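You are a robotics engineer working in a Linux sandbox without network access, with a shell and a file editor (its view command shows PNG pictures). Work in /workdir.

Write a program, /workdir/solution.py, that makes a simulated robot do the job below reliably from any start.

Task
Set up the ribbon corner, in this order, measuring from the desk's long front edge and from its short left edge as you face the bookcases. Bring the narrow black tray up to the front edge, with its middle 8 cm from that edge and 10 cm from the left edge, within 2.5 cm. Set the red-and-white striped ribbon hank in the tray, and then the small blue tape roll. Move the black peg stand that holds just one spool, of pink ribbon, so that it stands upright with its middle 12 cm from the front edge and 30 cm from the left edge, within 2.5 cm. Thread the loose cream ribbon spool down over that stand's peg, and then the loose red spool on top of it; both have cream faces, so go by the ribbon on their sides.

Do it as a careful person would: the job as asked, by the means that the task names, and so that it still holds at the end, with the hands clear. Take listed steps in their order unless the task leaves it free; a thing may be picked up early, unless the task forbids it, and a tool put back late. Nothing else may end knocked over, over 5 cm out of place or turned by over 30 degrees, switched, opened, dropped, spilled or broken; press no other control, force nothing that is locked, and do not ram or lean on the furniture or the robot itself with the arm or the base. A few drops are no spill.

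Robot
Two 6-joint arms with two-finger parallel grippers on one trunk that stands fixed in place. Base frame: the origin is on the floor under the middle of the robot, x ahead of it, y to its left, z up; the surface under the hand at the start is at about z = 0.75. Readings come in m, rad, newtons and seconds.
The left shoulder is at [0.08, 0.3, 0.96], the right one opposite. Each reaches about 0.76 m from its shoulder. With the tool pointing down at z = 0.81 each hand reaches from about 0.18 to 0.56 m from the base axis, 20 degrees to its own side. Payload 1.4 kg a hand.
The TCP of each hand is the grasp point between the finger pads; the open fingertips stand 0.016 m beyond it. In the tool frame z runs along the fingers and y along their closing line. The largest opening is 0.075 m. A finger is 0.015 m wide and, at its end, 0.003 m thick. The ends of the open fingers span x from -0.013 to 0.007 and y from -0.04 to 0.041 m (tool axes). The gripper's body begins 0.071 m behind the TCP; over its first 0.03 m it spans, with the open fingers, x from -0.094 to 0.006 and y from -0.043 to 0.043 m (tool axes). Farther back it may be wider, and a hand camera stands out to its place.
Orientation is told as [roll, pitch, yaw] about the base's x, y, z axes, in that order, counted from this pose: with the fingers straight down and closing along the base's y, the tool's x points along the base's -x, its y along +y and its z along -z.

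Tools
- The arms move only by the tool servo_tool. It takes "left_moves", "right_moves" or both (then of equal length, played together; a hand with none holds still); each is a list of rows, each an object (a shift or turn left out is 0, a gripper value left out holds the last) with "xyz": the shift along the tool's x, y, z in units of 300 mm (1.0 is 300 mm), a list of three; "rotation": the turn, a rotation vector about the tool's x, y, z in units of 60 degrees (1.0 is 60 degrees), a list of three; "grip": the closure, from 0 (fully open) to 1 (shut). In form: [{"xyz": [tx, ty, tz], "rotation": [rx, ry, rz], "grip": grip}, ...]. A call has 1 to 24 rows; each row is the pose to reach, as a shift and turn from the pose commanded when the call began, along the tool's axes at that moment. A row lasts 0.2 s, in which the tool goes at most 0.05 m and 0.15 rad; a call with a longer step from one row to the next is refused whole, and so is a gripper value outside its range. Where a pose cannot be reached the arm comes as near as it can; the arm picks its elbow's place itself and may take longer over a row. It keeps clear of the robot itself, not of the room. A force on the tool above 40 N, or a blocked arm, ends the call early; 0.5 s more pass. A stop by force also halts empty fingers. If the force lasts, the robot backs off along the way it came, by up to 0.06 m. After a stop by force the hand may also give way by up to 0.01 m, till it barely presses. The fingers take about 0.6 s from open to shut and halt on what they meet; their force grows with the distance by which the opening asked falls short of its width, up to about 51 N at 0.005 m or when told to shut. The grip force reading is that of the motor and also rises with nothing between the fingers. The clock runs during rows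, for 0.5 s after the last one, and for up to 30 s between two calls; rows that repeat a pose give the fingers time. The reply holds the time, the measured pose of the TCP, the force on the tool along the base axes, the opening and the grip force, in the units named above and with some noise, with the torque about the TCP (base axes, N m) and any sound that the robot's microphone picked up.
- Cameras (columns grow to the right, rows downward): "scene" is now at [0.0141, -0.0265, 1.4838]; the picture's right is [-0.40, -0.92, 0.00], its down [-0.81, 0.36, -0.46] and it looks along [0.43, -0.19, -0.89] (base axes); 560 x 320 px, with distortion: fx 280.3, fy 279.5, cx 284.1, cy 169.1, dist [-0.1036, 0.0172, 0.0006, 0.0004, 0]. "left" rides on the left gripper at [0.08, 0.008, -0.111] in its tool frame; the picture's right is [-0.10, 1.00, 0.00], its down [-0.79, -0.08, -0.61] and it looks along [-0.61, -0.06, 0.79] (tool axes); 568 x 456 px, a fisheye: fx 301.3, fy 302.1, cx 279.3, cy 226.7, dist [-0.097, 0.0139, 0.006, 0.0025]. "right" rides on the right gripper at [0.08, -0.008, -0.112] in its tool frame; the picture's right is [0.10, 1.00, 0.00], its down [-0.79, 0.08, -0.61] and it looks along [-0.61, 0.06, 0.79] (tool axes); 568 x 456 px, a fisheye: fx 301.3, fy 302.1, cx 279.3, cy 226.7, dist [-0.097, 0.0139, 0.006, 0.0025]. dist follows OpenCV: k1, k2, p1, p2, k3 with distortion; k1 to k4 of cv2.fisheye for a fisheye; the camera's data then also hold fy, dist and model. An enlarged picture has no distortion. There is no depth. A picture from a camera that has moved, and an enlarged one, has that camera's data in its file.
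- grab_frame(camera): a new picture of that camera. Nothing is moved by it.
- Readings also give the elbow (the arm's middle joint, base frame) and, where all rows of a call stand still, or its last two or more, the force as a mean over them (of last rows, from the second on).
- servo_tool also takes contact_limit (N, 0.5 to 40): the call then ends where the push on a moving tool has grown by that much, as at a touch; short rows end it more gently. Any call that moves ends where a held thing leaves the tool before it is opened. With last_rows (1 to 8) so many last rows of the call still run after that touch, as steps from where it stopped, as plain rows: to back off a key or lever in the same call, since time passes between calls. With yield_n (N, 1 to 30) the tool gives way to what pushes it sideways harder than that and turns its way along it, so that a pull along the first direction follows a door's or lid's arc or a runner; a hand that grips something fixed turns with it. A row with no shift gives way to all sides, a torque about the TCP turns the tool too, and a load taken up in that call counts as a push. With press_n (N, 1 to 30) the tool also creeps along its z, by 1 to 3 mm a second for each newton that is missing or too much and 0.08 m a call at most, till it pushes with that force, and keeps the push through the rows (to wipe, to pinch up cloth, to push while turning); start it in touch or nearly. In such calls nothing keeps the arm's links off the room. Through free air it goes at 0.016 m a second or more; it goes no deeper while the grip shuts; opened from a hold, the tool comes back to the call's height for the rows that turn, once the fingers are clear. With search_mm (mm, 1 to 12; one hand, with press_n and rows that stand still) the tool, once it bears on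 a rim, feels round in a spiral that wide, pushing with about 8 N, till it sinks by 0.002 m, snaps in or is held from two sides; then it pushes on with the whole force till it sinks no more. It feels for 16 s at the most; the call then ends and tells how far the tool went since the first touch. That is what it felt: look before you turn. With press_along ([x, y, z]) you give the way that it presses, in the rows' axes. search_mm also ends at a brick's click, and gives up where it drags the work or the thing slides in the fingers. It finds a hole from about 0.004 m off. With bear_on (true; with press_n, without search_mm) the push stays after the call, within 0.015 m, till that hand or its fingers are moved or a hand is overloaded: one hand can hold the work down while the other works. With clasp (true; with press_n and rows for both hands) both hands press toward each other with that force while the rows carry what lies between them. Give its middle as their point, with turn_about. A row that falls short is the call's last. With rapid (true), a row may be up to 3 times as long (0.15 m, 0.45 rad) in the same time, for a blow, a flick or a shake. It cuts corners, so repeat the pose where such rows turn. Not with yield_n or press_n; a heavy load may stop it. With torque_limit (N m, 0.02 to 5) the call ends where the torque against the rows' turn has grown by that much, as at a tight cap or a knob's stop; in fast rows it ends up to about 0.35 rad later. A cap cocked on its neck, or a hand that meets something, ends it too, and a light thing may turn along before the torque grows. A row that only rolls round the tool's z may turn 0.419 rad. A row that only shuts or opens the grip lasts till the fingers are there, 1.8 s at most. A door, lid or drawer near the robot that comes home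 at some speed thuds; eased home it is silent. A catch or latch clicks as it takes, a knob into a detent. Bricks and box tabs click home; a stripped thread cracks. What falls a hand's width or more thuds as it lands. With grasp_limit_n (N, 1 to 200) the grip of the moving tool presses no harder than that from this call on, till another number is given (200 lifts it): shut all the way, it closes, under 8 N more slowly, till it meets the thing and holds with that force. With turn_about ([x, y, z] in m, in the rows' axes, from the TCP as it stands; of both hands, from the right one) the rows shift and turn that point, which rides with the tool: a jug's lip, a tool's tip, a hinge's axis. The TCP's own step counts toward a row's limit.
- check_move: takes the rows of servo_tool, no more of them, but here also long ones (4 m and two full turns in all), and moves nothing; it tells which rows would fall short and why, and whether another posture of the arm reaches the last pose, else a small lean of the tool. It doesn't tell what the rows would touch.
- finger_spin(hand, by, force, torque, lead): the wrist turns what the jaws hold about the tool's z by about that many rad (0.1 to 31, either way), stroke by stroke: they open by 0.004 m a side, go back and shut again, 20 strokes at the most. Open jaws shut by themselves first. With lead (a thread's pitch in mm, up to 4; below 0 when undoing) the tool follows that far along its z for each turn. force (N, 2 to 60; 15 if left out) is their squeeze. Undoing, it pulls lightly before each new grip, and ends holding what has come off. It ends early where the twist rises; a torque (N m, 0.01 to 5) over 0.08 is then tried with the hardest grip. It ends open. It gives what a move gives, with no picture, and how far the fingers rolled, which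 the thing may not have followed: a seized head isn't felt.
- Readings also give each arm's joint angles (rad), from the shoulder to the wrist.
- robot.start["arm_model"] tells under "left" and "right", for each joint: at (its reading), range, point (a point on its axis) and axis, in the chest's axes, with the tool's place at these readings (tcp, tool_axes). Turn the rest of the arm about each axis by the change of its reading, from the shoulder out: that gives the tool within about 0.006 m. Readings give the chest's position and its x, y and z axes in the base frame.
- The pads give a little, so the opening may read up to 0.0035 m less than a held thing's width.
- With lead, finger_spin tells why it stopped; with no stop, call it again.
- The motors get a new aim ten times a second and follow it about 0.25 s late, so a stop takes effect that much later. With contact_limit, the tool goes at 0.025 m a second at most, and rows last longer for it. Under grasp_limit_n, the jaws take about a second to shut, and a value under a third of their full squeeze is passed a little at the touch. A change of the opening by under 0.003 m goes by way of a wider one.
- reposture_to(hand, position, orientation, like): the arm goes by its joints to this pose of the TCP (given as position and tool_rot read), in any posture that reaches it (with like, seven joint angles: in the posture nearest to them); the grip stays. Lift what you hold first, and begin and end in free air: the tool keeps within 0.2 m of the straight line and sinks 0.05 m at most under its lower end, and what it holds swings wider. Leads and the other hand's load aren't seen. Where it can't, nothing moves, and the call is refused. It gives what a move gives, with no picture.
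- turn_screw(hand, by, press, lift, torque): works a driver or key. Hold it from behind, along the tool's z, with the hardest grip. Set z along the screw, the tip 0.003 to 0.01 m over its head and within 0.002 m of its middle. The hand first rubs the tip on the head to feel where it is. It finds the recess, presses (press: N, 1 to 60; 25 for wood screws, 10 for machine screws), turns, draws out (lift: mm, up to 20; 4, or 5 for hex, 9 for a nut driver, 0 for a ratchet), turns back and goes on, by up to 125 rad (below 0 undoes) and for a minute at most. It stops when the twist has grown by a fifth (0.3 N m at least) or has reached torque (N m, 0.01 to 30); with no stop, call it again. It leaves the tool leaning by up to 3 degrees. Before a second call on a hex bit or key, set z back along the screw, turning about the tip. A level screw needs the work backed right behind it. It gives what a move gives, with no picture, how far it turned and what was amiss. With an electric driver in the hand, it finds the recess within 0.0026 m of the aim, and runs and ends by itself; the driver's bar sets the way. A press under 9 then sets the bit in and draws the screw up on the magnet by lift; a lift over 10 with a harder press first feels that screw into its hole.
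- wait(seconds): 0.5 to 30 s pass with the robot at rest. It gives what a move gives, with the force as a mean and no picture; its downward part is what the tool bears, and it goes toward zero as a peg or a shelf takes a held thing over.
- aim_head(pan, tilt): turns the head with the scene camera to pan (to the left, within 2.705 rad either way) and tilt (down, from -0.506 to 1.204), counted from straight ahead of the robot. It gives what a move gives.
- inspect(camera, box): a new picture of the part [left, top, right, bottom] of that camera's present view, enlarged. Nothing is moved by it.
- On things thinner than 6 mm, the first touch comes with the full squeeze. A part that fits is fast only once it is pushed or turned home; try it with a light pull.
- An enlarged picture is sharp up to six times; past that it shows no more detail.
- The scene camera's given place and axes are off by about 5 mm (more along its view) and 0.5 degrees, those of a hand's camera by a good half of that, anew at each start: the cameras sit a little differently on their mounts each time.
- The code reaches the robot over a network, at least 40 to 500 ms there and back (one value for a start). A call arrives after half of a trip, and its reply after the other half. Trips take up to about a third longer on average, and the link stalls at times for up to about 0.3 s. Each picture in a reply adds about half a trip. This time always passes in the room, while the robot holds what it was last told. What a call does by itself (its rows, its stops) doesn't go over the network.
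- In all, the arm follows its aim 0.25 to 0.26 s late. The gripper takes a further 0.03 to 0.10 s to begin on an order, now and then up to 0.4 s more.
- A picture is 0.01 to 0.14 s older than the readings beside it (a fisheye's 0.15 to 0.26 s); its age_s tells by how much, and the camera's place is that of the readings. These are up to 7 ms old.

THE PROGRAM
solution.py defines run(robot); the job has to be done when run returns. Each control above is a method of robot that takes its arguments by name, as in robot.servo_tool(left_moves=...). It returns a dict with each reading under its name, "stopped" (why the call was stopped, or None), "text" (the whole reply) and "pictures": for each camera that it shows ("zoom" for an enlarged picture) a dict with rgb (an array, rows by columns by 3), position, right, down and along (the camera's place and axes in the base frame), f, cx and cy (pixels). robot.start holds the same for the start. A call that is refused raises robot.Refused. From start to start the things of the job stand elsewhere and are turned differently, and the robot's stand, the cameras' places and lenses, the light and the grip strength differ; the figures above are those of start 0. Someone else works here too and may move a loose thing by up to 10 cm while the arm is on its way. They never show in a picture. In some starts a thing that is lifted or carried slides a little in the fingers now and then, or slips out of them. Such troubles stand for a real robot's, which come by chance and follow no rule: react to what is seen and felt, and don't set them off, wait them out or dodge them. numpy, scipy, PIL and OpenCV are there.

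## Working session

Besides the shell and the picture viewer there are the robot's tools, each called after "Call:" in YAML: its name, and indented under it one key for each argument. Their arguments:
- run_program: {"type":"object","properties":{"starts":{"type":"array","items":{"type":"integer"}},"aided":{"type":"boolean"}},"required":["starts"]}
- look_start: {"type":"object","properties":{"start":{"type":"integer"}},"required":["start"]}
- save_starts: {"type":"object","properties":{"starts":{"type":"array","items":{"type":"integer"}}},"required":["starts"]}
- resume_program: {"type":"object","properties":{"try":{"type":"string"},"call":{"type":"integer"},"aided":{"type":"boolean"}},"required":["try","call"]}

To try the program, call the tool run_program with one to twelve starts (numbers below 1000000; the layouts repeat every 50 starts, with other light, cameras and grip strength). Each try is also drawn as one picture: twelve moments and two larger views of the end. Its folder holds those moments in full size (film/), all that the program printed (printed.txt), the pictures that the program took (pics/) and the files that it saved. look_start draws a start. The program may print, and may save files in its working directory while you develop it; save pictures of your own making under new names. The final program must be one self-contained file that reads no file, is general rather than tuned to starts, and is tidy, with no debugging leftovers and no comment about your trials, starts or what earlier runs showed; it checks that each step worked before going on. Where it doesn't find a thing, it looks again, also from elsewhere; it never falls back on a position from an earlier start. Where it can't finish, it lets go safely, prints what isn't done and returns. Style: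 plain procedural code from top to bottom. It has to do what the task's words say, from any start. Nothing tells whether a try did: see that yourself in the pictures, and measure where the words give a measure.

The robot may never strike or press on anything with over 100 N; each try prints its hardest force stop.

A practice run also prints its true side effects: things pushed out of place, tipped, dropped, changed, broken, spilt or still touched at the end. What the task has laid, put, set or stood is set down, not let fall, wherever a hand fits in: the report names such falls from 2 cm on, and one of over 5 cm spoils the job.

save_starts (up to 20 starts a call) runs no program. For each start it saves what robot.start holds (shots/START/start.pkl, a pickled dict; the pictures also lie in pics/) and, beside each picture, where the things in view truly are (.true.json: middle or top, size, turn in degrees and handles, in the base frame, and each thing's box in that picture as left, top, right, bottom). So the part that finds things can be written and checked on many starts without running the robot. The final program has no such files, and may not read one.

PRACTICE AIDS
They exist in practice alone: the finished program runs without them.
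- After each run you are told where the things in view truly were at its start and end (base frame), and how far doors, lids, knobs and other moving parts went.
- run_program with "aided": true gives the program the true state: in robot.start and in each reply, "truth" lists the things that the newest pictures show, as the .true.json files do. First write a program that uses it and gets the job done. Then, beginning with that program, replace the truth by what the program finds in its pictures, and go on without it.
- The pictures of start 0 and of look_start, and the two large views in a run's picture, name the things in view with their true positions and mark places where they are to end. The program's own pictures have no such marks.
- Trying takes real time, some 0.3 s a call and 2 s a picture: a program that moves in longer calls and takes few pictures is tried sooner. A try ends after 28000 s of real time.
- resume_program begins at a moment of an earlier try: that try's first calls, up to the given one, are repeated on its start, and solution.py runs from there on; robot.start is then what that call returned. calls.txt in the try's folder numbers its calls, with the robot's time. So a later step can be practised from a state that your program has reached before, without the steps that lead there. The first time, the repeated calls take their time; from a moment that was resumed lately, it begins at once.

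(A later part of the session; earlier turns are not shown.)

```bash
cd /workdir && cp /tmp/solution_keep.py solution.py; cat runs/033_start6/dev_log.txt
```

```text
  10.5 e want [ 0.621  0.15   0.9   -0.     0.663  0.   ] joints [-16.9  48.8  45.   49.5  10.3  13.5] F [-6.2, 1.8, -0.6]
  10.5    off [-3.5 -1.2 -0.4] joints [-17.   47.9  46.6  48.8] seen [ 0.5 -3.4  8.2] tilt -0.6 F [-6.2, 1.8, -0.6]
  12.5    off [-3.5 -1.3 -0.3] joints [-17.   47.9  46.6  48.8] seen [ 0.5 -3.4  8.2] tilt -0.6 F [-5.4, 2.3, -0.8]
  14.2 e want [ 0.643  0.15   0.92  -0.     0.663  0.   ] joints [-16.2  57.2  25.1  60.9   9.9  12.9] F [-9.1, 2.6, -1.6]
  14.2    off [ 2.6 -2.   1.8] joints [-16.5  58.   23.2  61.5] seen [1.4 1.6 7.9] tilt -0.6 F [-9.1, 2.6, -1.6]
  16.2    off [ 2.7 -1.8  1.8] joints [-16.5  58.1  23.2  61.5] seen [1.3 1.3 7.9] tilt -0.6 F [-8.8, 2.5, -1.9]
  18.0 e want [ 0.633  0.15   0.86  -0.     0.663  0.   ] joints [-16.5  53.8  45.   44.4  10.1  13.2] F [8.3, -1.8, 0.7]
  18.0    off [-1.2 -1.1  0.1] joints [-16.7  54.2  44.1  45.5] seen [ 0.2 -2.1  9.7] tilt -0.6 F [8.3, -1.8, 0.7]
  20.0    off [-1.2 -1.   0.1] joints [-16.6  54.1  44.1  45.5] seen [ 0.3 -2.   9.6] tilt -0.6 F [7.7, -2.0, -0.5]
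  21.8 e want [ 0.646  0.15   0.92  -0.     0.663  0.   ] joints [-16.2  58.8  22.   62.4   9.9  12.9] F [-8.8, 2.0, -1.1]
  21.8    off [ 1.3  1.8 -1.4] joints [-16.   58.8  22.4  61.8] seen [1.3 0.9 8.1] tilt -0.7 F [-8.8, 2.0, -1.1]
  23.8    off [ 1.4  1.8 -1.4] joints [-16.   58.8  22.3  61.8] seen [1.3 0.8 8.1] tilt -0.7 F [-9.1, 1.2, -2.0]
  25.6 e want [ 0.633  0.15   0.86  -0.     0.663  0.   ] joints [-16.5  53.8  45.   44.4  10.1  13.2] F [8.4, -2.1, 1.2]
  25.6    off [-0.4 -0.1  1.7] joints [-16.6  54.   44.1  45.4] seen [ 0.1 -3.7  9.5] tilt -0.7 F [8.4, -2.1, 1.2]
  27.5    off [-0.5 -0.   1.8] joints [-16.6  54.   44.2  45.4] seen [-0.1 -3.5  9.5] tilt -0.7 F [7.4, -2.4, 0.9]
  29.3 e want [ 0.649  0.15   0.92  -0.     0.663  0.   ] joints [-16.1  60.3  19.1  63.7   9.8  12.8] F [-12.6, 3.2, -2.6]
  29.3    off [1.3 0.3 0.6] joints [-15.9  59.8  20.2  62.7] seen [1.9 0.5 8.6] tilt -0.7 F [-12.6, 3.2, -2.6]
  31.2    off [1.3 0.3 0.7] joints [-15.9  59.8  20.2  62.7] seen [1.2 0.6 8. ] tilt -0.7 F [-7.2, 2.5, -1.0]
  33.1 e want [ 0.633  0.15   0.86  -0.     0.663  0.   ] joints [-16.5  53.8  45.   44.4  10.1  13.2] F [0.8, -0.5, -0.1]
  33.1    off [0.2 1.2 1.7] joints [-16.4  54.2  43.7  45.8] seen [-0.3 -3.4  9.2] tilt -0.7 F [0.8, -0.5, -0.1]
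  35.0    off [0.2 1.1 2. ] joints [-16.4  54.2  43.7  45.8] seen [-0.2 -3.4  9.3] tilt -0.7 F [5.9, -2.1, -0.5]
  36.9 e want [ 0.651  0.15   0.92  -0.     0.663  0.   ] joints [-16.   61.9  15.9  65.2   9.8  12.7] F [-10.5, 2.8, -2.8]
  36.9    off [ 1.1 -1.4 -3.4] joints [-16.1  62.1  16.4  64.4] seen [1.4 0.7 8.3] tilt -0.6 F [-10.5, 2.8, -2.8]
  38.8    off [ 1.2 -1.4 -3.2] joints [-16.1  62.1  16.4  64.5] seen [1.4 0.6 8.3] tilt -0.7 F [-10.6, 2.3, -2.9]
  40.7 e want [ 0.633  0.15   0.86  -0.     0.663  0.   ] joints [-16.5  53.8  45.   44.4  10.1  13.2] F [7.4, -2.4, 0.1]
  40.7    off [-1.   1.1  4. ] joints [-16.4  53.4  44.7  45.3] seen [-0.1 -3.3  9.4] tilt -0.7 F [7.4, -2.4, 0.1]
  42.6    off [-1.2  1.1  4. ] joints [-16.4  53.4  44.7  45.3] seen [-0.2 -3.2  9.3] tilt -0.7 F [7.5, -2.3, -0.1]
  44.3 e want [ 0.67   0.15   0.84  -0.     0.663  0.   ] joints [-15.5  68.2  22.   52.9   9.5  12.3] F [-15.2, 4.1, -0.6]
  44.3    off [ 1.5 -1.3 -2.7] joints [-15.5  68.6  22.   52.2] seen [-0.1  0.6  9.4] tilt -0.7 F [-15.2, 4.1, -0.6]
  46.2    off [ 1.6 -1.2 -2.4] joints [-15.5  68.6  21.9  52.2] seen [-0.2  0.7  8.2] tilt -0.7 F [-7.8, 1.6, -0.3]
  47.8 e want [ 0.633  0.15   0.86  -0.     0.663  0.   ] joints [-16.5  53.8  45.   44.4  10.1  13.2] F [3.0, 0.4, -0.7]
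  47.8    off [-1.8  1.2  4. ] joints [-16.5  53.2  45.2  44.9] seen [-0.4 -3.9  9.2] tilt -0.6 F [3.0, 0.4, -0.7]
  49.7    off [-1.8  1.1  4. ] joints [-16.5  53.2  45.2  44.9] seen [-0.3 -3.7  9.1] tilt -0.7 F [3.2, 0.1, 0.0]
  51.5 e want [ 0.673  0.15   0.84  -0.     0.663  0.   ] joints [-15.4  70.2  18.1  54.7   9.4  12.2] F [-9.8, 3.1, -0.1]
  51.5    off [ 1.3 -0.8 -5. ] joints [-15.4  72.   15.5  55.9] seen [ 1.4 -0.2 10.4] tilt -1.0 F [-9.8, 3.1, -0.1]
  53.5    off [ 1.4 -0.8 -4.9] joints [-15.4  72.   15.4  55.9] seen [-0.   0.2  8.2] tilt -0.7 F [-10.6, 2.5, -1.9]
  55.1 e want [ 0.633  0.15   0.86  -0.     0.663  0.   ] joints [-16.5  53.8  45.   44.4  10.1  13.2] F [6.1, -0.3, 0.4]
  55.1    off [4.1 0.4 6.4] joints [-16.3  54.4  42.5  45.9] seen [-0.8 -3.2  8.5] tilt -0.7 F [6.1, -0.3, 0.4]
  57.1    off [4.1 0.2 6.4] joints [-16.3  54.4  42.5  45.9] seen [-0.4 -3.3  9. ] tilt -0.7 F [4.4, -1.4, -0.2]
```

```bash
cd /workdir; ls dev; wc -l dev/p*.py; cat dev/p4_arm.py
```

```text
base.py
build.py
devlog.py
ed.py
exp1.py
exp2.py
exp3.py
exp4.py
exp5.py
exp6.py
exp7.py
exp8.py
h1.py
h2.py
lg.sh
p1_geom.py
p2_fit.py
p3_find.py
p4_arm.py
p5_move.py
p6_look.py
p7_plan.py
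p8_task.py
sh.py
t1.py
t10.py
t11.py
t12.py
t13.py
t14.py
t15.py
t16.py
t17.py
t18.py
t19.py
t2.py
t20.py
t21.py
t22.py
t23.py
t24.py
t25.py
t26.py
t27.py
t28.py
t29.py
t3.py
t30.py
t31.py
t32.py
t4.py
t5.py
t6.py
t7.py
t8.py
t9.py
tools.py
v1.py
v2.py
  166 dev/p1_geom.py
  239 dev/p2_fit.py
  160 dev/p3_find.py
  134 dev/p4_arm.py
  173 dev/p5_move.py
  281 dev/p6_look.py
  210 dev/p7_plan.py
  345 dev/p8_task.py
 1708 total
# ---------------------------------------------------------------- the arms

SHOULDERS = {"left": np.array([0.06, 0.3, 0.96]), "right": np.array([0.06, -0.3, 0.96])}
SHOULDER_AHEAD, UPPER_ARM, FOREARM, WRIST = 0.02, 0.264, 0.2522, 0.074
WRIST_IN_TOOL = np.array([-0.0434, 0.0, -0.1666])
JOINT_LOW = np.array([-2.5, -1.5, -0.2, -1.29, -1.53, -2.05])
JOINT_HIGH = np.array([2.5, 2.05, 2.8, 1.77, 1.53, 2.05])
LONGEST_REACH = 0.5135
FIRST_SPREAD = np.diag([0.04] * 6 + [0.008, 0.008, 0.002]) ** 2
WIDE_OPEN, GRIP_FORCE, MOST_ROWS = 0.075, 35, 23
PARKED = {"left": np.array([0.33, 0.43, 0.92]), "right": np.array([0.33, -0.43, 0.92])}


def other(side):
    return "left" if side == "right" else "right"


def hand_pose(position, yaw=0.0, pitch=0.0, lean=0.0):
    """The tool with its fingers down, swung forward by the pitch and then turned by the yaw."""
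    return frame(Rotation.from_euler("ZXY", [yaw, lean, -pitch]).as_matrix() @ TOOL_DOWN, position)


def hand_numbers(pose):
    yaw, lean, pitch = Rotation.from_matrix(pose[:3, :3] @ TOOL_DOWN).as_euler("ZXY")
    return np.array([*pose[:3, 3], yaw, -pitch, lean])


def poses_between(start, end, step, turn_step):
    first, last = hand_numbers(start), hand_numbers(end)
    count = int(max(norm(last[:3] - first[:3]) / step, norm(last[3:] - first[3:]) / turn_step)) + 1
    return [hand_pose(numbers[:3], *numbers[3:]) for numbers in np.linspace(first, last, count + 1)[1:]]


def pose_from_joints(side, joints):
    swing, shoulder, elbow, nod, lean, roll = joints
    slopes = np.cumsum([shoulder, elbow, nod])
    lengths = np.array([UPPER_ARM, FOREARM, WRIST])
    wrist = turn(UP * swing) @ [SHOULDER_AHEAD + lengths @ np.sin(slopes), 0, lengths @ np.cos(slopes)]
    rotation = turn(UP * swing) @ Rotation.from_euler("YXZ", [slopes[2] - np.pi, lean, roll]).as_matrix() @ TOOL_DOWN
    return frame(rotation, SHOULDERS[side] + wrist - rotation @ WRIST_IN_TOOL)


def joints_for(side, pose):
    """The joint angles for a tool pose, and how much farther the arm could stretch there."""
    wrist = apply(pose, WRIST_IN_TOOL) - SHOULDERS[side]
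    swing = np.arctan2(wrist[1], wrist[0])
    tilt, lean, roll = Rotation.from_matrix(turn(-UP * swing) @ pose[:3, :3] @ TOOL_DOWN).as_euler("YXZ")
    ahead = np.hypot(wrist[0], wrist[1]) - SHOULDER_AHEAD + WRIST * np.sin(tilt)
    above = wrist[2] + WRIST * np.cos(tilt)
    reach = np.hypot(ahead, above)
    elbow = np.arccos((min(reach, LONGEST_REACH) ** 2 - UPPER_ARM ** 2 - FOREARM ** 2) / (2 * UPPER_ARM * FOREARM))
    shoulder = np.arctan2(ahead, above) - np.arctan2(FOREARM * np.sin(elbow), UPPER_ARM + FOREARM * np.cos(elbow))
    return np.array([swing, shoulder, elbow, tilt + np.pi - shoulder - elbow, lean, roll]), LONGEST_REACH - reach


def friction_at(joints):
    """By how much each joint trails its command; the shoulder's share grows with the weight that it bears."""
    return np.radians([0.14, 0.3 + 0.68 * max(np.sin(joints[1]), 0.0), 0.3, 0.13, 0.2, 0.15])


def corrected(side, errors, reading):
    """Where the tool truly is, given the errors of the arm's six joints and of its place."""
    joints = joints_for(side, reading)[0]
    change = pose_from_joints(side, joints + errors[:6]) @ inverse(pose_from_joints(side, joints))
    return shifted(change @ reading, errors[6:])


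def as_read(side, errors, pose):
    """What the readings say when the tool is truly at this pose, and the room that the joints have left."""
    joints, stretch = joints_for(side, shifted(pose, -errors[6:]))
    joints = joints - errors[:6]
    room = min(stretch, 0.1 * np.min(np.minimum(joints - JOINT_LOW, JOINT_HIGH - joints)))
    return pose_from_joints(side, joints), room


# ---------------------------------------------------------------- what takes up room

BODIES = {"tray": [(TRAY_SIZE / 2, TRAY_CORNER, 0.0)],
          "hank": [(HANK_SIZE / 2, HANK_ROUNDING, 0.0)],
          "roll": [(np.array([ROLL_RADIUS, ROLL_RADIUS, ROLL_HEIGHT / 2]), ROLL_RADIUS, 0.0)],
          "spool": [(np.array([SPOOL_RADIUS, SPOOL_RADIUS, SPOOL_HEIGHT / 2]), SPOOL_RADIUS, 0.0)],
          "stand": [(np.array([SPOOL_RADIUS, SPOOL_RADIUS, STACK_BASE / 2]), SPOOL_RADIUS, STACK_BASE / 2),
                    (np.array([PEG_RADIUS, PEG_RADIUS, STAND_HEIGHT / 2]), PEG_RADIUS, STAND_HEIGHT / 2)]}


def block(first, last, counts):
    """Points on the skin of a block between two rectangles, each given as x, x, y, y, z."""
    u, v, w = np.meshgrid(*(np.linspace(0, 1, count) for count in counts), indexing="ij")
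    skin = (u % 1 == 0) | (v % 1 == 0) | (w % 1 == 0)
    x0, x1, y0, y1, z = (np.array(first) + w[skin][:, None] * np.subtract(last, first)).T
    return np.column_stack([x0 + u[skin] * (x1 - x0), y0 + v[skin] * (y1 - y0), z])


def finger_parts(opening):
    inner = opening / 2
    finger = np.vstack([block((-0.007, 0.007, inner, inner + 0.003, 0.016), (-0.03, 0.007, inner, inner + 0.008, -0.004), (4, 2, 4)),
                        block((-0.04, 0.007, inner, inner + 0.011, -0.012), (-0.094, 0.007, inner, inner + 0.025, -0.053), (8, 2, 5)),
                        block((-0.094, 0.007, inner, inner + 0.025, -0.06), (-0.094, 0.007, inner, inner + 0.025, -0.07), (8, 2, 2))])
    return [finger, finger * [1, -1, 1]]


def hand_parts(side):
    """The gripper's body, its motor and wrist, the camera's stalk and the camera, in the tool's frame."""
    y = 0.008 if side == "left" else -0.008
    return [block((-0.094, 0.006, -0.05, 0.05, -0.066), (-0.094, 0.006, -0.05, 0.05, -0.1), (10, 10, 4)),
            np.vstack([ring(0.036, z, 18) + [WRIST_IN_TOOL[0], 0, 0] for z in np.arange(-0.11, -0.26, -0.013)]),
            block((-0.01, 0.07, y - 0.01, y + 0.01, -0.113), (-0.01, 0.07, y - 0.01, y + 0.01, -0.135), (8, 3, 3)),
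            block((0.07, 0.096, y - 0.013, y + 0.013, -0.108), (0.07, 0.098, y - 0.013, y + 0.013, -0.136), (3, 3, 3))]


HAND_PARTS = {side: hand_parts(side) for side in SHOULDERS}


def thing_parts(name):
    parts = []
    for half, radius, middle in BODIES[kind_of(name)]:
        outline = rounded_outline(half[0], half[1], radius, 0.0)
        sides = np.linspace(outline, np.roll(outline, 1, axis=0), 1 if half[1] == radius else 10, endpoint=False)
        outline = sides.reshape(-1, 3)[::1 if half[1] == radius else 2]
        parts.append(np.vstack([outline + UP * z for z in np.linspace(middle - half[2], middle + half[2], 2 + int(half[2] / 0.01))]))
    return parts


def distance_to(name, pose, points):
    """How near the points come to a thing."""
    local = apply(inverse(pose), points)
    nearest = np.inf
    for half, radius, middle in BODIES[kind_of(name)]:
        beyond = np.maximum(np.abs(local - UP * middle) - half + [radius, radius, 0], 0)
        beside = np.maximum(np.hypot(beyond[:, 0], beyond[:, 1]) - radius, 0)
        nearest = min(nearest, np.hypot(beside, beyond[:, 2]).min())
    return nearest
```

```bash
cd /workdir; cat dev/p5_move.py dev/p6_look.py
```

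```text
# ---------------------------------------------------------------- moving

class Setback(Exception):
    """A step did not work out; the hands let go and the desk is looked at anew."""


def read_pose(reply, side):
    rotation = Rotation.from_euler("xyz", reply[f"{side}_tool_rot"]).as_matrix()
    return frame(rotation @ TOOL_DOWN, reply[f"{side}_position"])


def tool_pose(cell, side):
    return corrected(side, cell[side]["errors"], read_pose(cell["reply"], side))


def opening_of(cell, side):
    return cell["reply"][f"{side}_opening"]


def hand_in_room(cell, side):
    tool = tool_pose(cell, side)
    return [apply(tool, part) for part in finger_parts(opening_of(cell, side)) + HAND_PARTS[side]]


def thing_in_room(cell, name):
    return [apply(cell["things"][name], part) for part in thing_parts(name)]


def update_load(cell, side):
    """What a hand holds goes where the hand goes."""
    tool = tool_pose(cell, side)
    for name, in_hand in cell[side]["load"].items():
        cell["things"][name] = tool @ in_hand


def send(cell, side, rows, **options):
    cell["reply"] = cell["robot"].servo_tool(**{f"{side}_moves": rows}, **options)
    update_load(cell, side)
    if cell["reply"]["stopped"]:
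        raise Setback(f"the {side} hand was stopped: {cell['reply']['stopped']}")


def play(cell, side, poses):
    """Takes the tool through these poses, one row each. Each joint is led by as much as its friction holds back."""
    arm = cell[side]
    joints = first = joints_for(side, read_pose(cell["reply"], side))[0]
    here, lead, rows = inverse(pose_from_joints(side, joints + arm["lead"])), arm["lead"], []
    for pose in poses:
        change = joints_for(side, as_read(side, arm["errors"], pose)[0])[0] - joints
        joints = joints + change
        friction = friction_at(joints)
        lead = np.clip(lead + 8 * change, -friction, friction)
        step = here @ pose_from_joints(side, joints + lead)
        rows.append({"xyz": (step[:3, 3] / 0.3).tolist(), "rotation": (turn_vector(step[:3, :3]) * 3 / np.pi).tolist()})
    arm["lead"] = np.zeros(6)
    send(cell, side, rows + rows[-1:])
    reached = joints_for(side, read_pose(cell["reply"], side))[0]
    slid = (np.abs(reached - first) > 0.002) & (np.abs(lead) == friction)
    arm["lead"] = np.where(slid, lead, np.clip(joints + lead - reached, -friction, friction))


def set_opening(cell, side, opening):
    send(cell, side, [{"grip": float(np.clip(1 - opening / WIDE_OPEN, 0, 1))}], grasp_limit_n=GRIP_FORCE)


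def within_reach(cell, side, pose):
    return corrected(side, cell[side]["errors"], as_read(side, cell[side]["errors"], pose)[0])


def move_to(cell, side, target, step=0.03):
    for _ in range(5):
        poses = poses_between(tool_pose(cell, side), target, step, 0.085)
        play(cell, side, poses[:MOST_ROWS])
        if len(poses) <= MOST_ROWS:
            return
    raise Setback(f"the {side} hand does not get where it is sent")


def settle(cell, side, target, tolerance=0.001, tries=6):
    """Nudges the tool until it is there or something holds it up; returns how far it still is off."""
    target = within_reach(cell, side, target)
    for attempt in range(tries + 1):
        tool = tool_pose(cell, side)
        miss = target[:3, 3] - tool[:3, 3]
        twist = norm(turn_vector(target[:3, :3] @ tool[:3, :3].T))
        held_up = attempt > 0 and miss[2] < -0.0015 and cell["reply"][f"{side}_wrist_force"][2] > 6
        if attempt == tries or held_up or (norm(miss * [1, 1, 0.6]) < tolerance and twist < 20 * tolerance):
            note(f"  settle {side} n={attempt} miss={np.round(miss * 1e3, 1)} twist={np.degrees(twist):.1f}")  #DEV
            return miss
        move_to(cell, side, target, 0.01)


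def lower(cell, side, target, step=0.003):
    """Goes down to a pose in short steps, steering for it on the way; says whether nothing held it up."""
    target, heights = within_reach(cell, side, target), []
    while True:
        off = (tool_pose(cell, side) - target)[:3, 3]
        heights.append(off[2])
        note(f"  lower {side} off={np.round(off * 1e3, 1)} F={cell['reply'][side + '_wrist_force']}")  #DEV
        if off[2] < 0.001 or (len(heights) > 3 and heights[-4] - off[2] < 0.002):
            return off[2] < 0.003
        move_to(cell, side, shifted(target, [*0.35 * off[:2], max(off[2] - step, 0.0)]))


# ---------------------------------------------------------------- keeping clear

def room_around(cell, points, ignoring=()):
    """How near the points come to the things, to the parcels and to the robot's trunk."""
    gaps = [distance_to(name, pose, points) for name, pose in cell["things"].items() if name not in ignoring]
    gaps.append(np.min(points[:, 0] - np.where(points[:, 2] < 0.88, 0.16, 0.125)))
    on_desk = apply(inverse(cell["desk"]), points)
    to_parcels = sample(cell["parcels"], np.column_stack([-on_desk[:, 1], on_desk[:, 0]]) / 0.01)
    gaps.append(np.min(np.maximum(to_parcels, on_desk[:, 2] - PARCEL_HEIGHT)))
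    return min(gaps)


def route_room(cell, side, stops, least):
    """The narrowest gap on the way through these stops; gives up once it is under the least."""
    arm = cell[side]
    points = np.vstack(finger_parts(opening_of(cell, side)) + HAND_PARTS[side]
                       + [apply(in_hand, part) for name, in_hand in arm["load"].items() for part in thing_parts(name)])
    other_hand = cKDTree(np.vstack(hand_in_room(cell, other(side))))
    narrowest = np.inf
    for pose in stops[:1] + [pose for a, b in zip(stops, stops[1:]) for pose in poses_between(a, b, 0.02, 0.15)]:
        reading, room = as_read(side, arm["errors"], pose)
        placed = apply(corrected(side, arm["errors"], reading), points)
        narrowest = min(narrowest, room + 0.04, room_around(cell, placed, arm["load"]), placed[:, 2].min() - DESK_Z,
                        other_hand.query(placed[::4], distance_upper_bound=0.1)[0].min() - 0.02)
        if narrowest < least:
            break
    return narrowest


def travel(cell, side, target):
    """Goes up, across and down to a pose; a load is carried as low as the way allows."""
    start = tool_pose(cell, side)
    wanted = 0.02 if cell[side]["has looked"] else 0.04
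    first, last = hand_numbers(start), hand_numbers(target)
    middle, aside = (first + last)[:2] / 2, unit(np.cross(UP, last[:3] - first[:3]))[:2]
    detours = [middle + aside * offset for offset in (0, -0.07, 0.07, -0.14, 0.14)] + [(first[0], last[1]), (last[0], first[1])]
    routes = []
    for rise, via in product(np.arange(0, 0.24, 0.015), detours):
        z = max(first[2], last[2]) + rise
        stops = [hand_pose([*place, z], *angles) for place, angles in
                 ((first[:2], first[3:]), (via, (first + last)[3:] / 2), (last[:2], last[3:]))]
        on_desk = apply(inverse(cell["desk"]), stops[1][:3, 3])
        if via is detours[0] or not cell[side]["load"] or (on_desk[0] > 0.04 and on_desk[1] < -0.04):
            length = norm(via - first[:2]) + norm(via - last[:2])
            routes.append((length + rise * (4.0 if cell[side]["load"] else 0.7), stops[::2] if via is detours[0] else stops))
    best_cost, best = np.inf, None
    for cost, stops in sorted(routes, key=lambda route: route[0]):
        if cost >= best_cost:
            break
        least = max(0.003, wanted * (1 - np.sqrt(min(best_cost - cost, 2.0) / 2.0)))
        room = route_room(cell, side, stops, least)
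        if room >= least:
            best_cost, best = cost + 2.0 * max(0, 1 - room / wanted) ** 2, stops
    if best is None:
        raise Setback(f"there is no clear way for the {side} hand")
    note(f" travel {side} to {np.round(last, 3)} z={best[0][2, 3]:.3f} stops={len(best)} cost={best_cost:.2f}")  #DEV
    for stop in best + [target]:
        tool = tool_pose(cell, side)
        if norm(stop[:3, 3] - tool[:3, 3]) > 0.004 or norm(stop[:3, :3] - tool[:3, :3]).max() > 0.03:
            move_to(cell, side, stop, 0.02 if cell[side]["load"] else 0.03)
            if not cell[side]["has looked"] and stop is not target:
                look(cell, side)


def park(cell, side):
    if norm(tool_pose(cell, side)[:3, 3] - PARKED[side]) > 0.04:
        travel(cell, side, hand_pose(PARKED[side]))


# ---------------------------------------------------------------- looking

def learn_mount(arm, view, outline):
    """Finds how a hand's camera sits on its mount from the fingers in its picture; the clearest picture counts."""
    mount, share, _ = fit(view, lambda eye: outline, np.eye(4), 0.005, 0.004, 0.004, 0.004, 0.004)
    if share > arm["mount share"]:
        arm["mount"], arm["mount share"] = mount, share
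        note(f"   mount {np.round(mount[:3, 3] * 1e3, 2)} share {share:.2f}")  #DEV


def take_picture(cell, camera, around=None):
    """A new picture, enlarged to the given points if any, with the hands marked as hidden."""
    if around is None:
        picture = cell["robot"].grab_frame(camera=camera)["pictures"][camera]
    else:
        lens = cell["scene lens"] if camera == "scene" else moved_view(cell[camera]["lens"], tool_pose(cell, camera))
        size = np.array(lens["rgb"].shape[1::-1])
        pixels = np.clip(project(lens, around), 0, size)
        form = size / size[1] if camera == "scene" else np.ones(2)
        half = form * np.clip(np.max(np.ptp(pixels, axis=0) / form) / 2 + 4, size[1] / 12, size[1] / 2 - 1)
        middle = np.clip((pixels.min(0) + pixels.max(0)) / 2, half, size - half)
        box = [int(value) for value in (*(middle - half), *(middle + half))]
        picture = cell["robot"].inspect(camera=camera, box=box)["pictures"]["zoom"]
    view = prepared(picture)
    if camera != "scene":
        lens = cell[camera]["lens"]
        reading = frame(camera_axes(view).T, view["position"]) @ inverse(frame(camera_axes(lens).T, lens["position"]))
        if around is None and opening_of(cell, camera) > WIDE_OPEN - 0.0005:
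            learn_mount(cell[camera], moved_view(view, inverse(reading)), finger_edges(camera))
        view["tool"] = corrected(camera, cell[camera]["errors"], reading)
        view = moved_view(view, view["tool"] @ inverse(reading @ cell[camera]["mount"]))
        hide(view, [apply(view["tool"], part) for part in finger_parts(opening_of(cell, camera)) + HAND_PARTS[camera][:2]])
    for side in SHOULDERS:
        if side != camera:
            hide(view, hand_in_room(cell, side))
    return view


def surroundings(cell, name):
    points = np.vstack(thing_in_room(cell, name))
    return points + 0.008 * unit(points - points.mean(0))


def riders_on(cell, name):
    """The things that go along when this one is moved."""
    things = cell["things"]
    if name == "tray":
        return [rider for rider in ("hank", "roll") if rider in things and lies_in(things["tray"], things[rider][:3, 3])]
    return [rider for rider in things if name == "stand" and is_threaded(things, rider)]


def record(cell, name, pose):
    """Notes a thing as resting at a pose, on the desk or in the tray."""
    things, kind = cell["things"], kind_of(name)
    floor = TRAY_FLOOR if kind in ("hank", "roll") and lies_in(things.get("tray"), pose[:3, 3]) else 0.0
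    pose = upright([*pose[:2, 3], DESK_Z + floor + REST_HEIGHT[kind]], yaw_of(pose) if kind in ("tray", "hank") else 0.0)
    for rider in riders_on(cell, name) if name in things else []:
        things[rider] = pose @ inverse(things[name]) @ things[rider]
    things[name] = pose


def covers_of(cell, view, name):
    """The other things that may come between a camera and this one."""
    distances = {thing: norm(pose[:3, 3] - view["position"]) for thing, pose in cell["things"].items()}
    held, riders = [*cell["left"]["load"], *cell["right"]["load"]], riders_on(cell, name)
    nearer = [thing for thing in distances if (thing in held or distances[thing] < distances[name])
              and name not in (thing, *riders_on(cell, thing)) and thing not in riders]
    return nearer + (riders if name == "tray" else [])


def follow(cell, view, name, reach, tilt=0.08, height=0.02, shown=0.25):
    """Seeks a known thing near its last pose if enough of it is shown; returns its pose and covariance, or None."""
    kind, pose = kind_of(name), cell["things"][name]
    view = dict(view, hidden=view["hidden"].copy())
    for cover in covers_of(cell, view, name):
        hide(view, thing_in_room(cell, cover))
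    shape = shapes_of(kind, pose[:3, 3], cell["things"])[0]
    if len(edges_in_view(view, shape, pose)[0]) < shown * len(shape(apply(inverse(pose), view["position"]))):
        return None
    pose, share, covariance = match(view, kind, [pose], reach, cell["things"], tilt, height)
    snap(view, kind, pose, f"{name} {share:.2f}")  #DEV
    return (pose, covariance) if share > GOOD_SHARE[kind] else None


def learn_errors(cell, side, reading, sightings):
    """Corrects an arm's errors by the known things that its camera sees (a Kalman filter); returns those in place."""
    arm, in_place = cell[side], []
    joints = joints_for(side, reading)[0]
    drift = 0.003 ** 2 + (0.012 * np.minimum(np.abs(joints - arm["joints"]), 1.0)) ** 2
    arm["spread"] = arm["spread"] + np.diag([*drift, 0.001 ** 2, 0.001 ** 2, 0.0003 ** 2])
    arm["joints"] = joints
    tool = corrected(side, arm["errors"], reading)
    for name in sorted(sightings, key=lambda name: norm((tool @ sightings[name][0] - cell["things"][name])[:2, 3])):
        (in_tool, covariance), known = sightings[name], cell["things"][name]
        seen = corrected(side, arm["errors"], reading) @ in_tool
        nudged = [corrected(side, arm["errors"] + 1e-4 * one, reading) @ in_tool for one in np.eye(9)]
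        slopes = np.array([[*turn_vector(pose[:3, :3] @ seen[:3, :3].T), *(pose - seen)[:3, 3]] for pose in nudged]).T / 1e-4
        misfit = np.array([*turn_vector(turn_onto(seen[:3, 2], UP)), *(known - seen)[:3, 3]])
        tilt = 0.06 if name in ("hank", "roll") else 0.01
        noise = covariance + np.diag([tilt, tilt, 1.0, 0.002, 0.002, 0.001]) ** 2
        expected = slopes @ arm["spread"] @ slopes.T + noise
        for rows in ([0, 1, 3, 4, 5], [0, 1, 5]):
            weights = np.linalg.inv(expected[np.ix_(rows, rows)])
            if misfit[rows] @ weights @ misfit[rows] < 20:
                gain = arm["spread"] @ slopes[rows].T @ weights
                arm["errors"] = arm["errors"] + gain @ misfit[rows]
                arm["spread"] = arm["spread"] - gain @ slopes[rows] @ arm["spread"]
                arm["has looked"] = True
                in_place += [name] if len(rows) == 5 else []
                break
        note(f"   {name}: tilt {np.round(np.degrees(misfit[:2]), 1)} pos {np.round(misfit[3:] * 1e3, 1)} rows={len(rows)} chi={misfit[rows] @ weights @ misfit[rows]:.0f}")  #DEV
    return in_place


def review_errors(cell, believed):
    """What the arms have learnt since the last survey stands only if the things are where they were believed to be."""
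    agreed = all(norm((pose - believed[name])[:2, 3]) < 0.014 for name, pose in cell["things"].items() if name in believed)
    note(f"REVIEW agreed={agreed} {[(name, int(1e3 * norm((pose - believed[name])[:2, 3]))) for name, pose in cell['things'].items() if name in believed and norm((pose - believed[name])[:2, 3]) > 0.003]}")  #DEV
    for side in SHOULDERS:
        arm = cell[side]
        if not agreed:
            arm.update(arm["confirmed"], spread=arm["confirmed"]["spread"] + FIRST_SPREAD / 9)
        arm["confirmed"] = {key: arm[key] for key in ("errors", "spread", "has looked")}


def is_landmark(cell, view, name):
    """Whether a thing is near enough, and a spool seen steeply enough, for a hand's camera to measure it."""
    to_eye = view["position"] - cell["things"][name][:3, 3]
    return norm(to_eye) < (0.27 if name in ("hank", "roll") else 0.4) and (name not in SPOOLS or unit(to_eye)[2] > 0.3)


def look(cell, side, wanted=None, closely=False):
    """Measures the resting things that a hand's camera sees, or just one enlarged; says if the wanted one is there."""
    arm, things = cell[side], cell["things"]
    view = take_picture(cell, side, surroundings(cell, wanted) if closely else None)
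    reading = as_read(side, arm["errors"], view["tool"])[0]
    sightings = {}
    for name in [wanted] if closely else list(things):
        resting = name not in (*arm["load"], *cell[other(side)]["load"]) and not is_threaded(things, name)
        if name == wanted or (resting and is_landmark(cell, view, name)):
            reach = 0.008 if closely else 0.02 if arm["has looked"] else 0.035
            result = follow(cell, view, name, reach, shown=0.25 if name == wanted else 0.7)
            if result:
                sightings[name] = (inverse(view["tool"]) @ result[0], result[1])
                note(f"   rel {name} {np.round(sightings[name][0][:3, 3] * 1e3, 1)} zoom={closely}")  #DEV
    in_place = learn_errors(cell, side, reading, sightings)
    tool = corrected(side, arm["errors"], reading)
    for name in sorted(sightings, key=lambda name: name != "tray"):
        if name == wanted or norm(sightings[name][0][:3, 3]) < 0.12:
            record(cell, name, tool @ sightings[name][0])
    update_load(cell, side)
    note(f"  look {side}: {list(sightings)} shift {1e3 * norm((tool - view['tool'])[:3, 3]):.0f} errors {np.round(np.degrees(arm['errors'][:6]), 1)} {np.round(arm['errors'][6:] * 1e3, 1)}")  #DEV
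    if len(in_place) == 1 and norm((tool - view["tool"])[:3, 3]) > 0.025:
        raise Setback(f"the {in_place[0]} may have been moved")
    return wanted in sightings


def slide_between_pads(before, after):
    """The change from one pose in the hand to another, as far as the flat pads allow it."""
    rotation = turn(turn_vector(after[:3, :3] @ before[:3, :3].T) * [0, 1, 0])
    return frame(rotation, (after[:3, 3] - rotation @ before[:3, 3]) * [1, 0, 1])


def look_at_load(cell, side):
    """Measures in an enlarged picture how the load sits between the fingers; the soft hank is squeezed out of shape for that."""
    arm = cell[side]
    name = next(iter(arm["load"]))
    if name == "hank":
        return
    for _ in range(2):
        view = take_picture(cell, side, surroundings(cell, name))
        result = follow(cell, view, name, 0.012)
        if result:
            slide = slide_between_pads(arm["load"][name], inverse(view["tool"]) @ result[0])
            note(f"   in hand {name}: {np.round(((slide @ arm['load'][name]) - arm['load'][name])[:3, 3] * 1e3, 1)} rot {np.round(np.degrees(turn_vector(slide[:3, :3])), 1)} at {np.round((inverse(view['tool']) @ result[0])[:3, 3] * 1e3, 1)}")  #DEV
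            arm["load"] = {carried: slide @ in_hand for carried, in_hand in arm["load"].items()}
            update_load(cell, side)
            return
    raise Setback(f"the {name} is not seen between the fingers")


def spool_name(cell, view, pose):
    """Which spool this is, by the ribbon on its side."""
    redness = ribbon_redness(view, pose)
    if "tool" not in view and (redness is None or 0.04 < redness < 0.25):
        view = take_picture(cell, "scene", apply(pose, thing_parts("spool")[0]))
        redness = ribbon_redness(view, fit(view, spool_edges, pose, tilt=0.01, height=0.002)[0])
    note(f"  redness {redness}")  #DEV
    if redness is None or 0.07 < redness < 0.2:
        return None
    return "red spool" if redness > 0.1 else "cream spool"


def seek(cell, view, missing):
    """Searches a picture for the missing things and strikes those that it finds off the list."""
    things = cell["things"]
    leeway = (0.06, 0.02) if "tool" in view else (0.01, 0.002)
    for kind in ("tray", "stand", "roll", "hank", "spool"):
        if not any(kind_of(name) == kind for name in missing):
            continue
        unknown = dict(view, hidden=view["hidden"].copy())
        for name in things:
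            if name not in missing and name != "tray" and not is_threaded(things, name):
                hide(unknown, thing_in_room(cell, name))
        for pose in search(unknown, kind, cell["desk"], things, *leeway):
            snap(view, kind, pose, f"found {kind}")  #DEV
            name = spool_name(cell, view, pose) if kind == "spool" else kind
            if name in missing:
                record(cell, name, pose)
                missing.remove(name)


def count_stack(cell):
    """Sees by the height of the top face how many of the loose spools are on the stand."""
    things = cell["things"]
    view = take_picture(cell, "scene", apply(things["stand"], np.vstack([ring(0.05, 0.0), ring(0.05, 0.1)])))
    seats = [shifted(things["stand"], UP * (STACK_BASE + (level - 0.5) * SPOOL_HEIGHT)) for level in range(3)]
    shares = [fit(view, spool_edges, seat, 0.003, 0.01, 0.001, 0.001, 0.001)[1] for seat in seats]
    snap(view, "spool", seats[np.argmax(shares)], f"stack {np.round(shares, 2)}")  #DEV
    for level, name in enumerate(SPOOLS, 1) if max(shares) > GOOD_SHARE["spool"] else []:
        if level <= np.argmax(shares):
            things[name] = seats[level]
        elif is_threaded(things, name):
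            del things[name]


def work_area(cell, xs=(-0.06, WORK_AREA[0] - 0.06), ys=(0.05, 0.04 - WORK_AREA[1])):
    return apply(cell["desk"], [[x, y, 0.0] for x in xs for y in ys])


def survey(cell):
    """Finds all things anew: from the head, then in closer pictures, then with the hands' cameras."""
    for side in SHOULDERS:
        park(cell, side)
    view = take_picture(cell, "scene", work_area(cell))
    things, believed, missing = cell["things"], dict(cell["things"]), []
    for name in NAMES:
        if name == SPOOLS[0] and "stand" not in missing and any(is_threaded(things, spool) for spool in SPOOLS):
            count_stack(cell)
        if not is_threaded(things, name):
            result = name in things and follow(cell, view, name, 0.02, 0.01, 0.002)
            if result:
                record(cell, name, result[0])
            else:
                missing.append(name)
    seek(cell, view, missing)
    for xs, ys in product(((-0.03, 0.2), (0.15, 0.4), (0.33, WORK_AREA[0])), ((0.03, -0.38), (-0.3, -WORK_AREA[1]))):
        if missing:
            seek(cell, take_picture(cell, "scene", work_area(cell, xs, ys)), missing)
    review_errors(cell, believed)
    for x, y in LOOKOUTS:
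        if missing:
            side = "left" if y > -0.25 else "right"
            travel(cell, side, hand_pose(apply(cell["desk"], [x, y, 0.17]), 0.0, 0.3))
            look(cell, side)
            seek(cell, take_picture(cell, side), missing)
            park(cell, side)
    for name in missing:
        things.pop(name, None)
    note_things(cell)  #DEV


def get_bearings(cell):
    """Clears the view, turns the head to the desk and finds its corner and the parcels on it."""
    for side in SHOULDERS:
        move_to(cell, side, shifted(tool_pose(cell, side), UP * 0.04))
        move_to(cell, side, hand_pose(PARKED[side]))
    for pan, tilt in ((0.0, 1.0), (0.25, 1.15), (-0.25, 0.9)):
        cell["reply"] = cell["robot"].aim_head(pan=pan, tilt=tilt)
        view = cell["scene lens"] = take_picture(cell, "scene")
        cell["desk"] = find_desk(view)
        if cell["desk"] is not None:
            closer = find_desk(take_picture(cell, "scene", work_area(cell, (-0.08, 0.42), (0.06, -0.45))))
            note(f"desk raw {cell['desk'][:2, 3]} {yaw_of(cell['desk']):.3f} closer {None if closer is None else (closer[:2, 3], round(yaw_of(closer), 3))}")  #DEV
            if closer is not None and norm(closer[:3, 3] - cell["desk"][:3, 3]) < 0.025:
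                cell["desk"] = closer
            cell["parcels"] = find_parcels(view, cell["desk"])
            return
    raise Setback("the desk's corner was not found")
```

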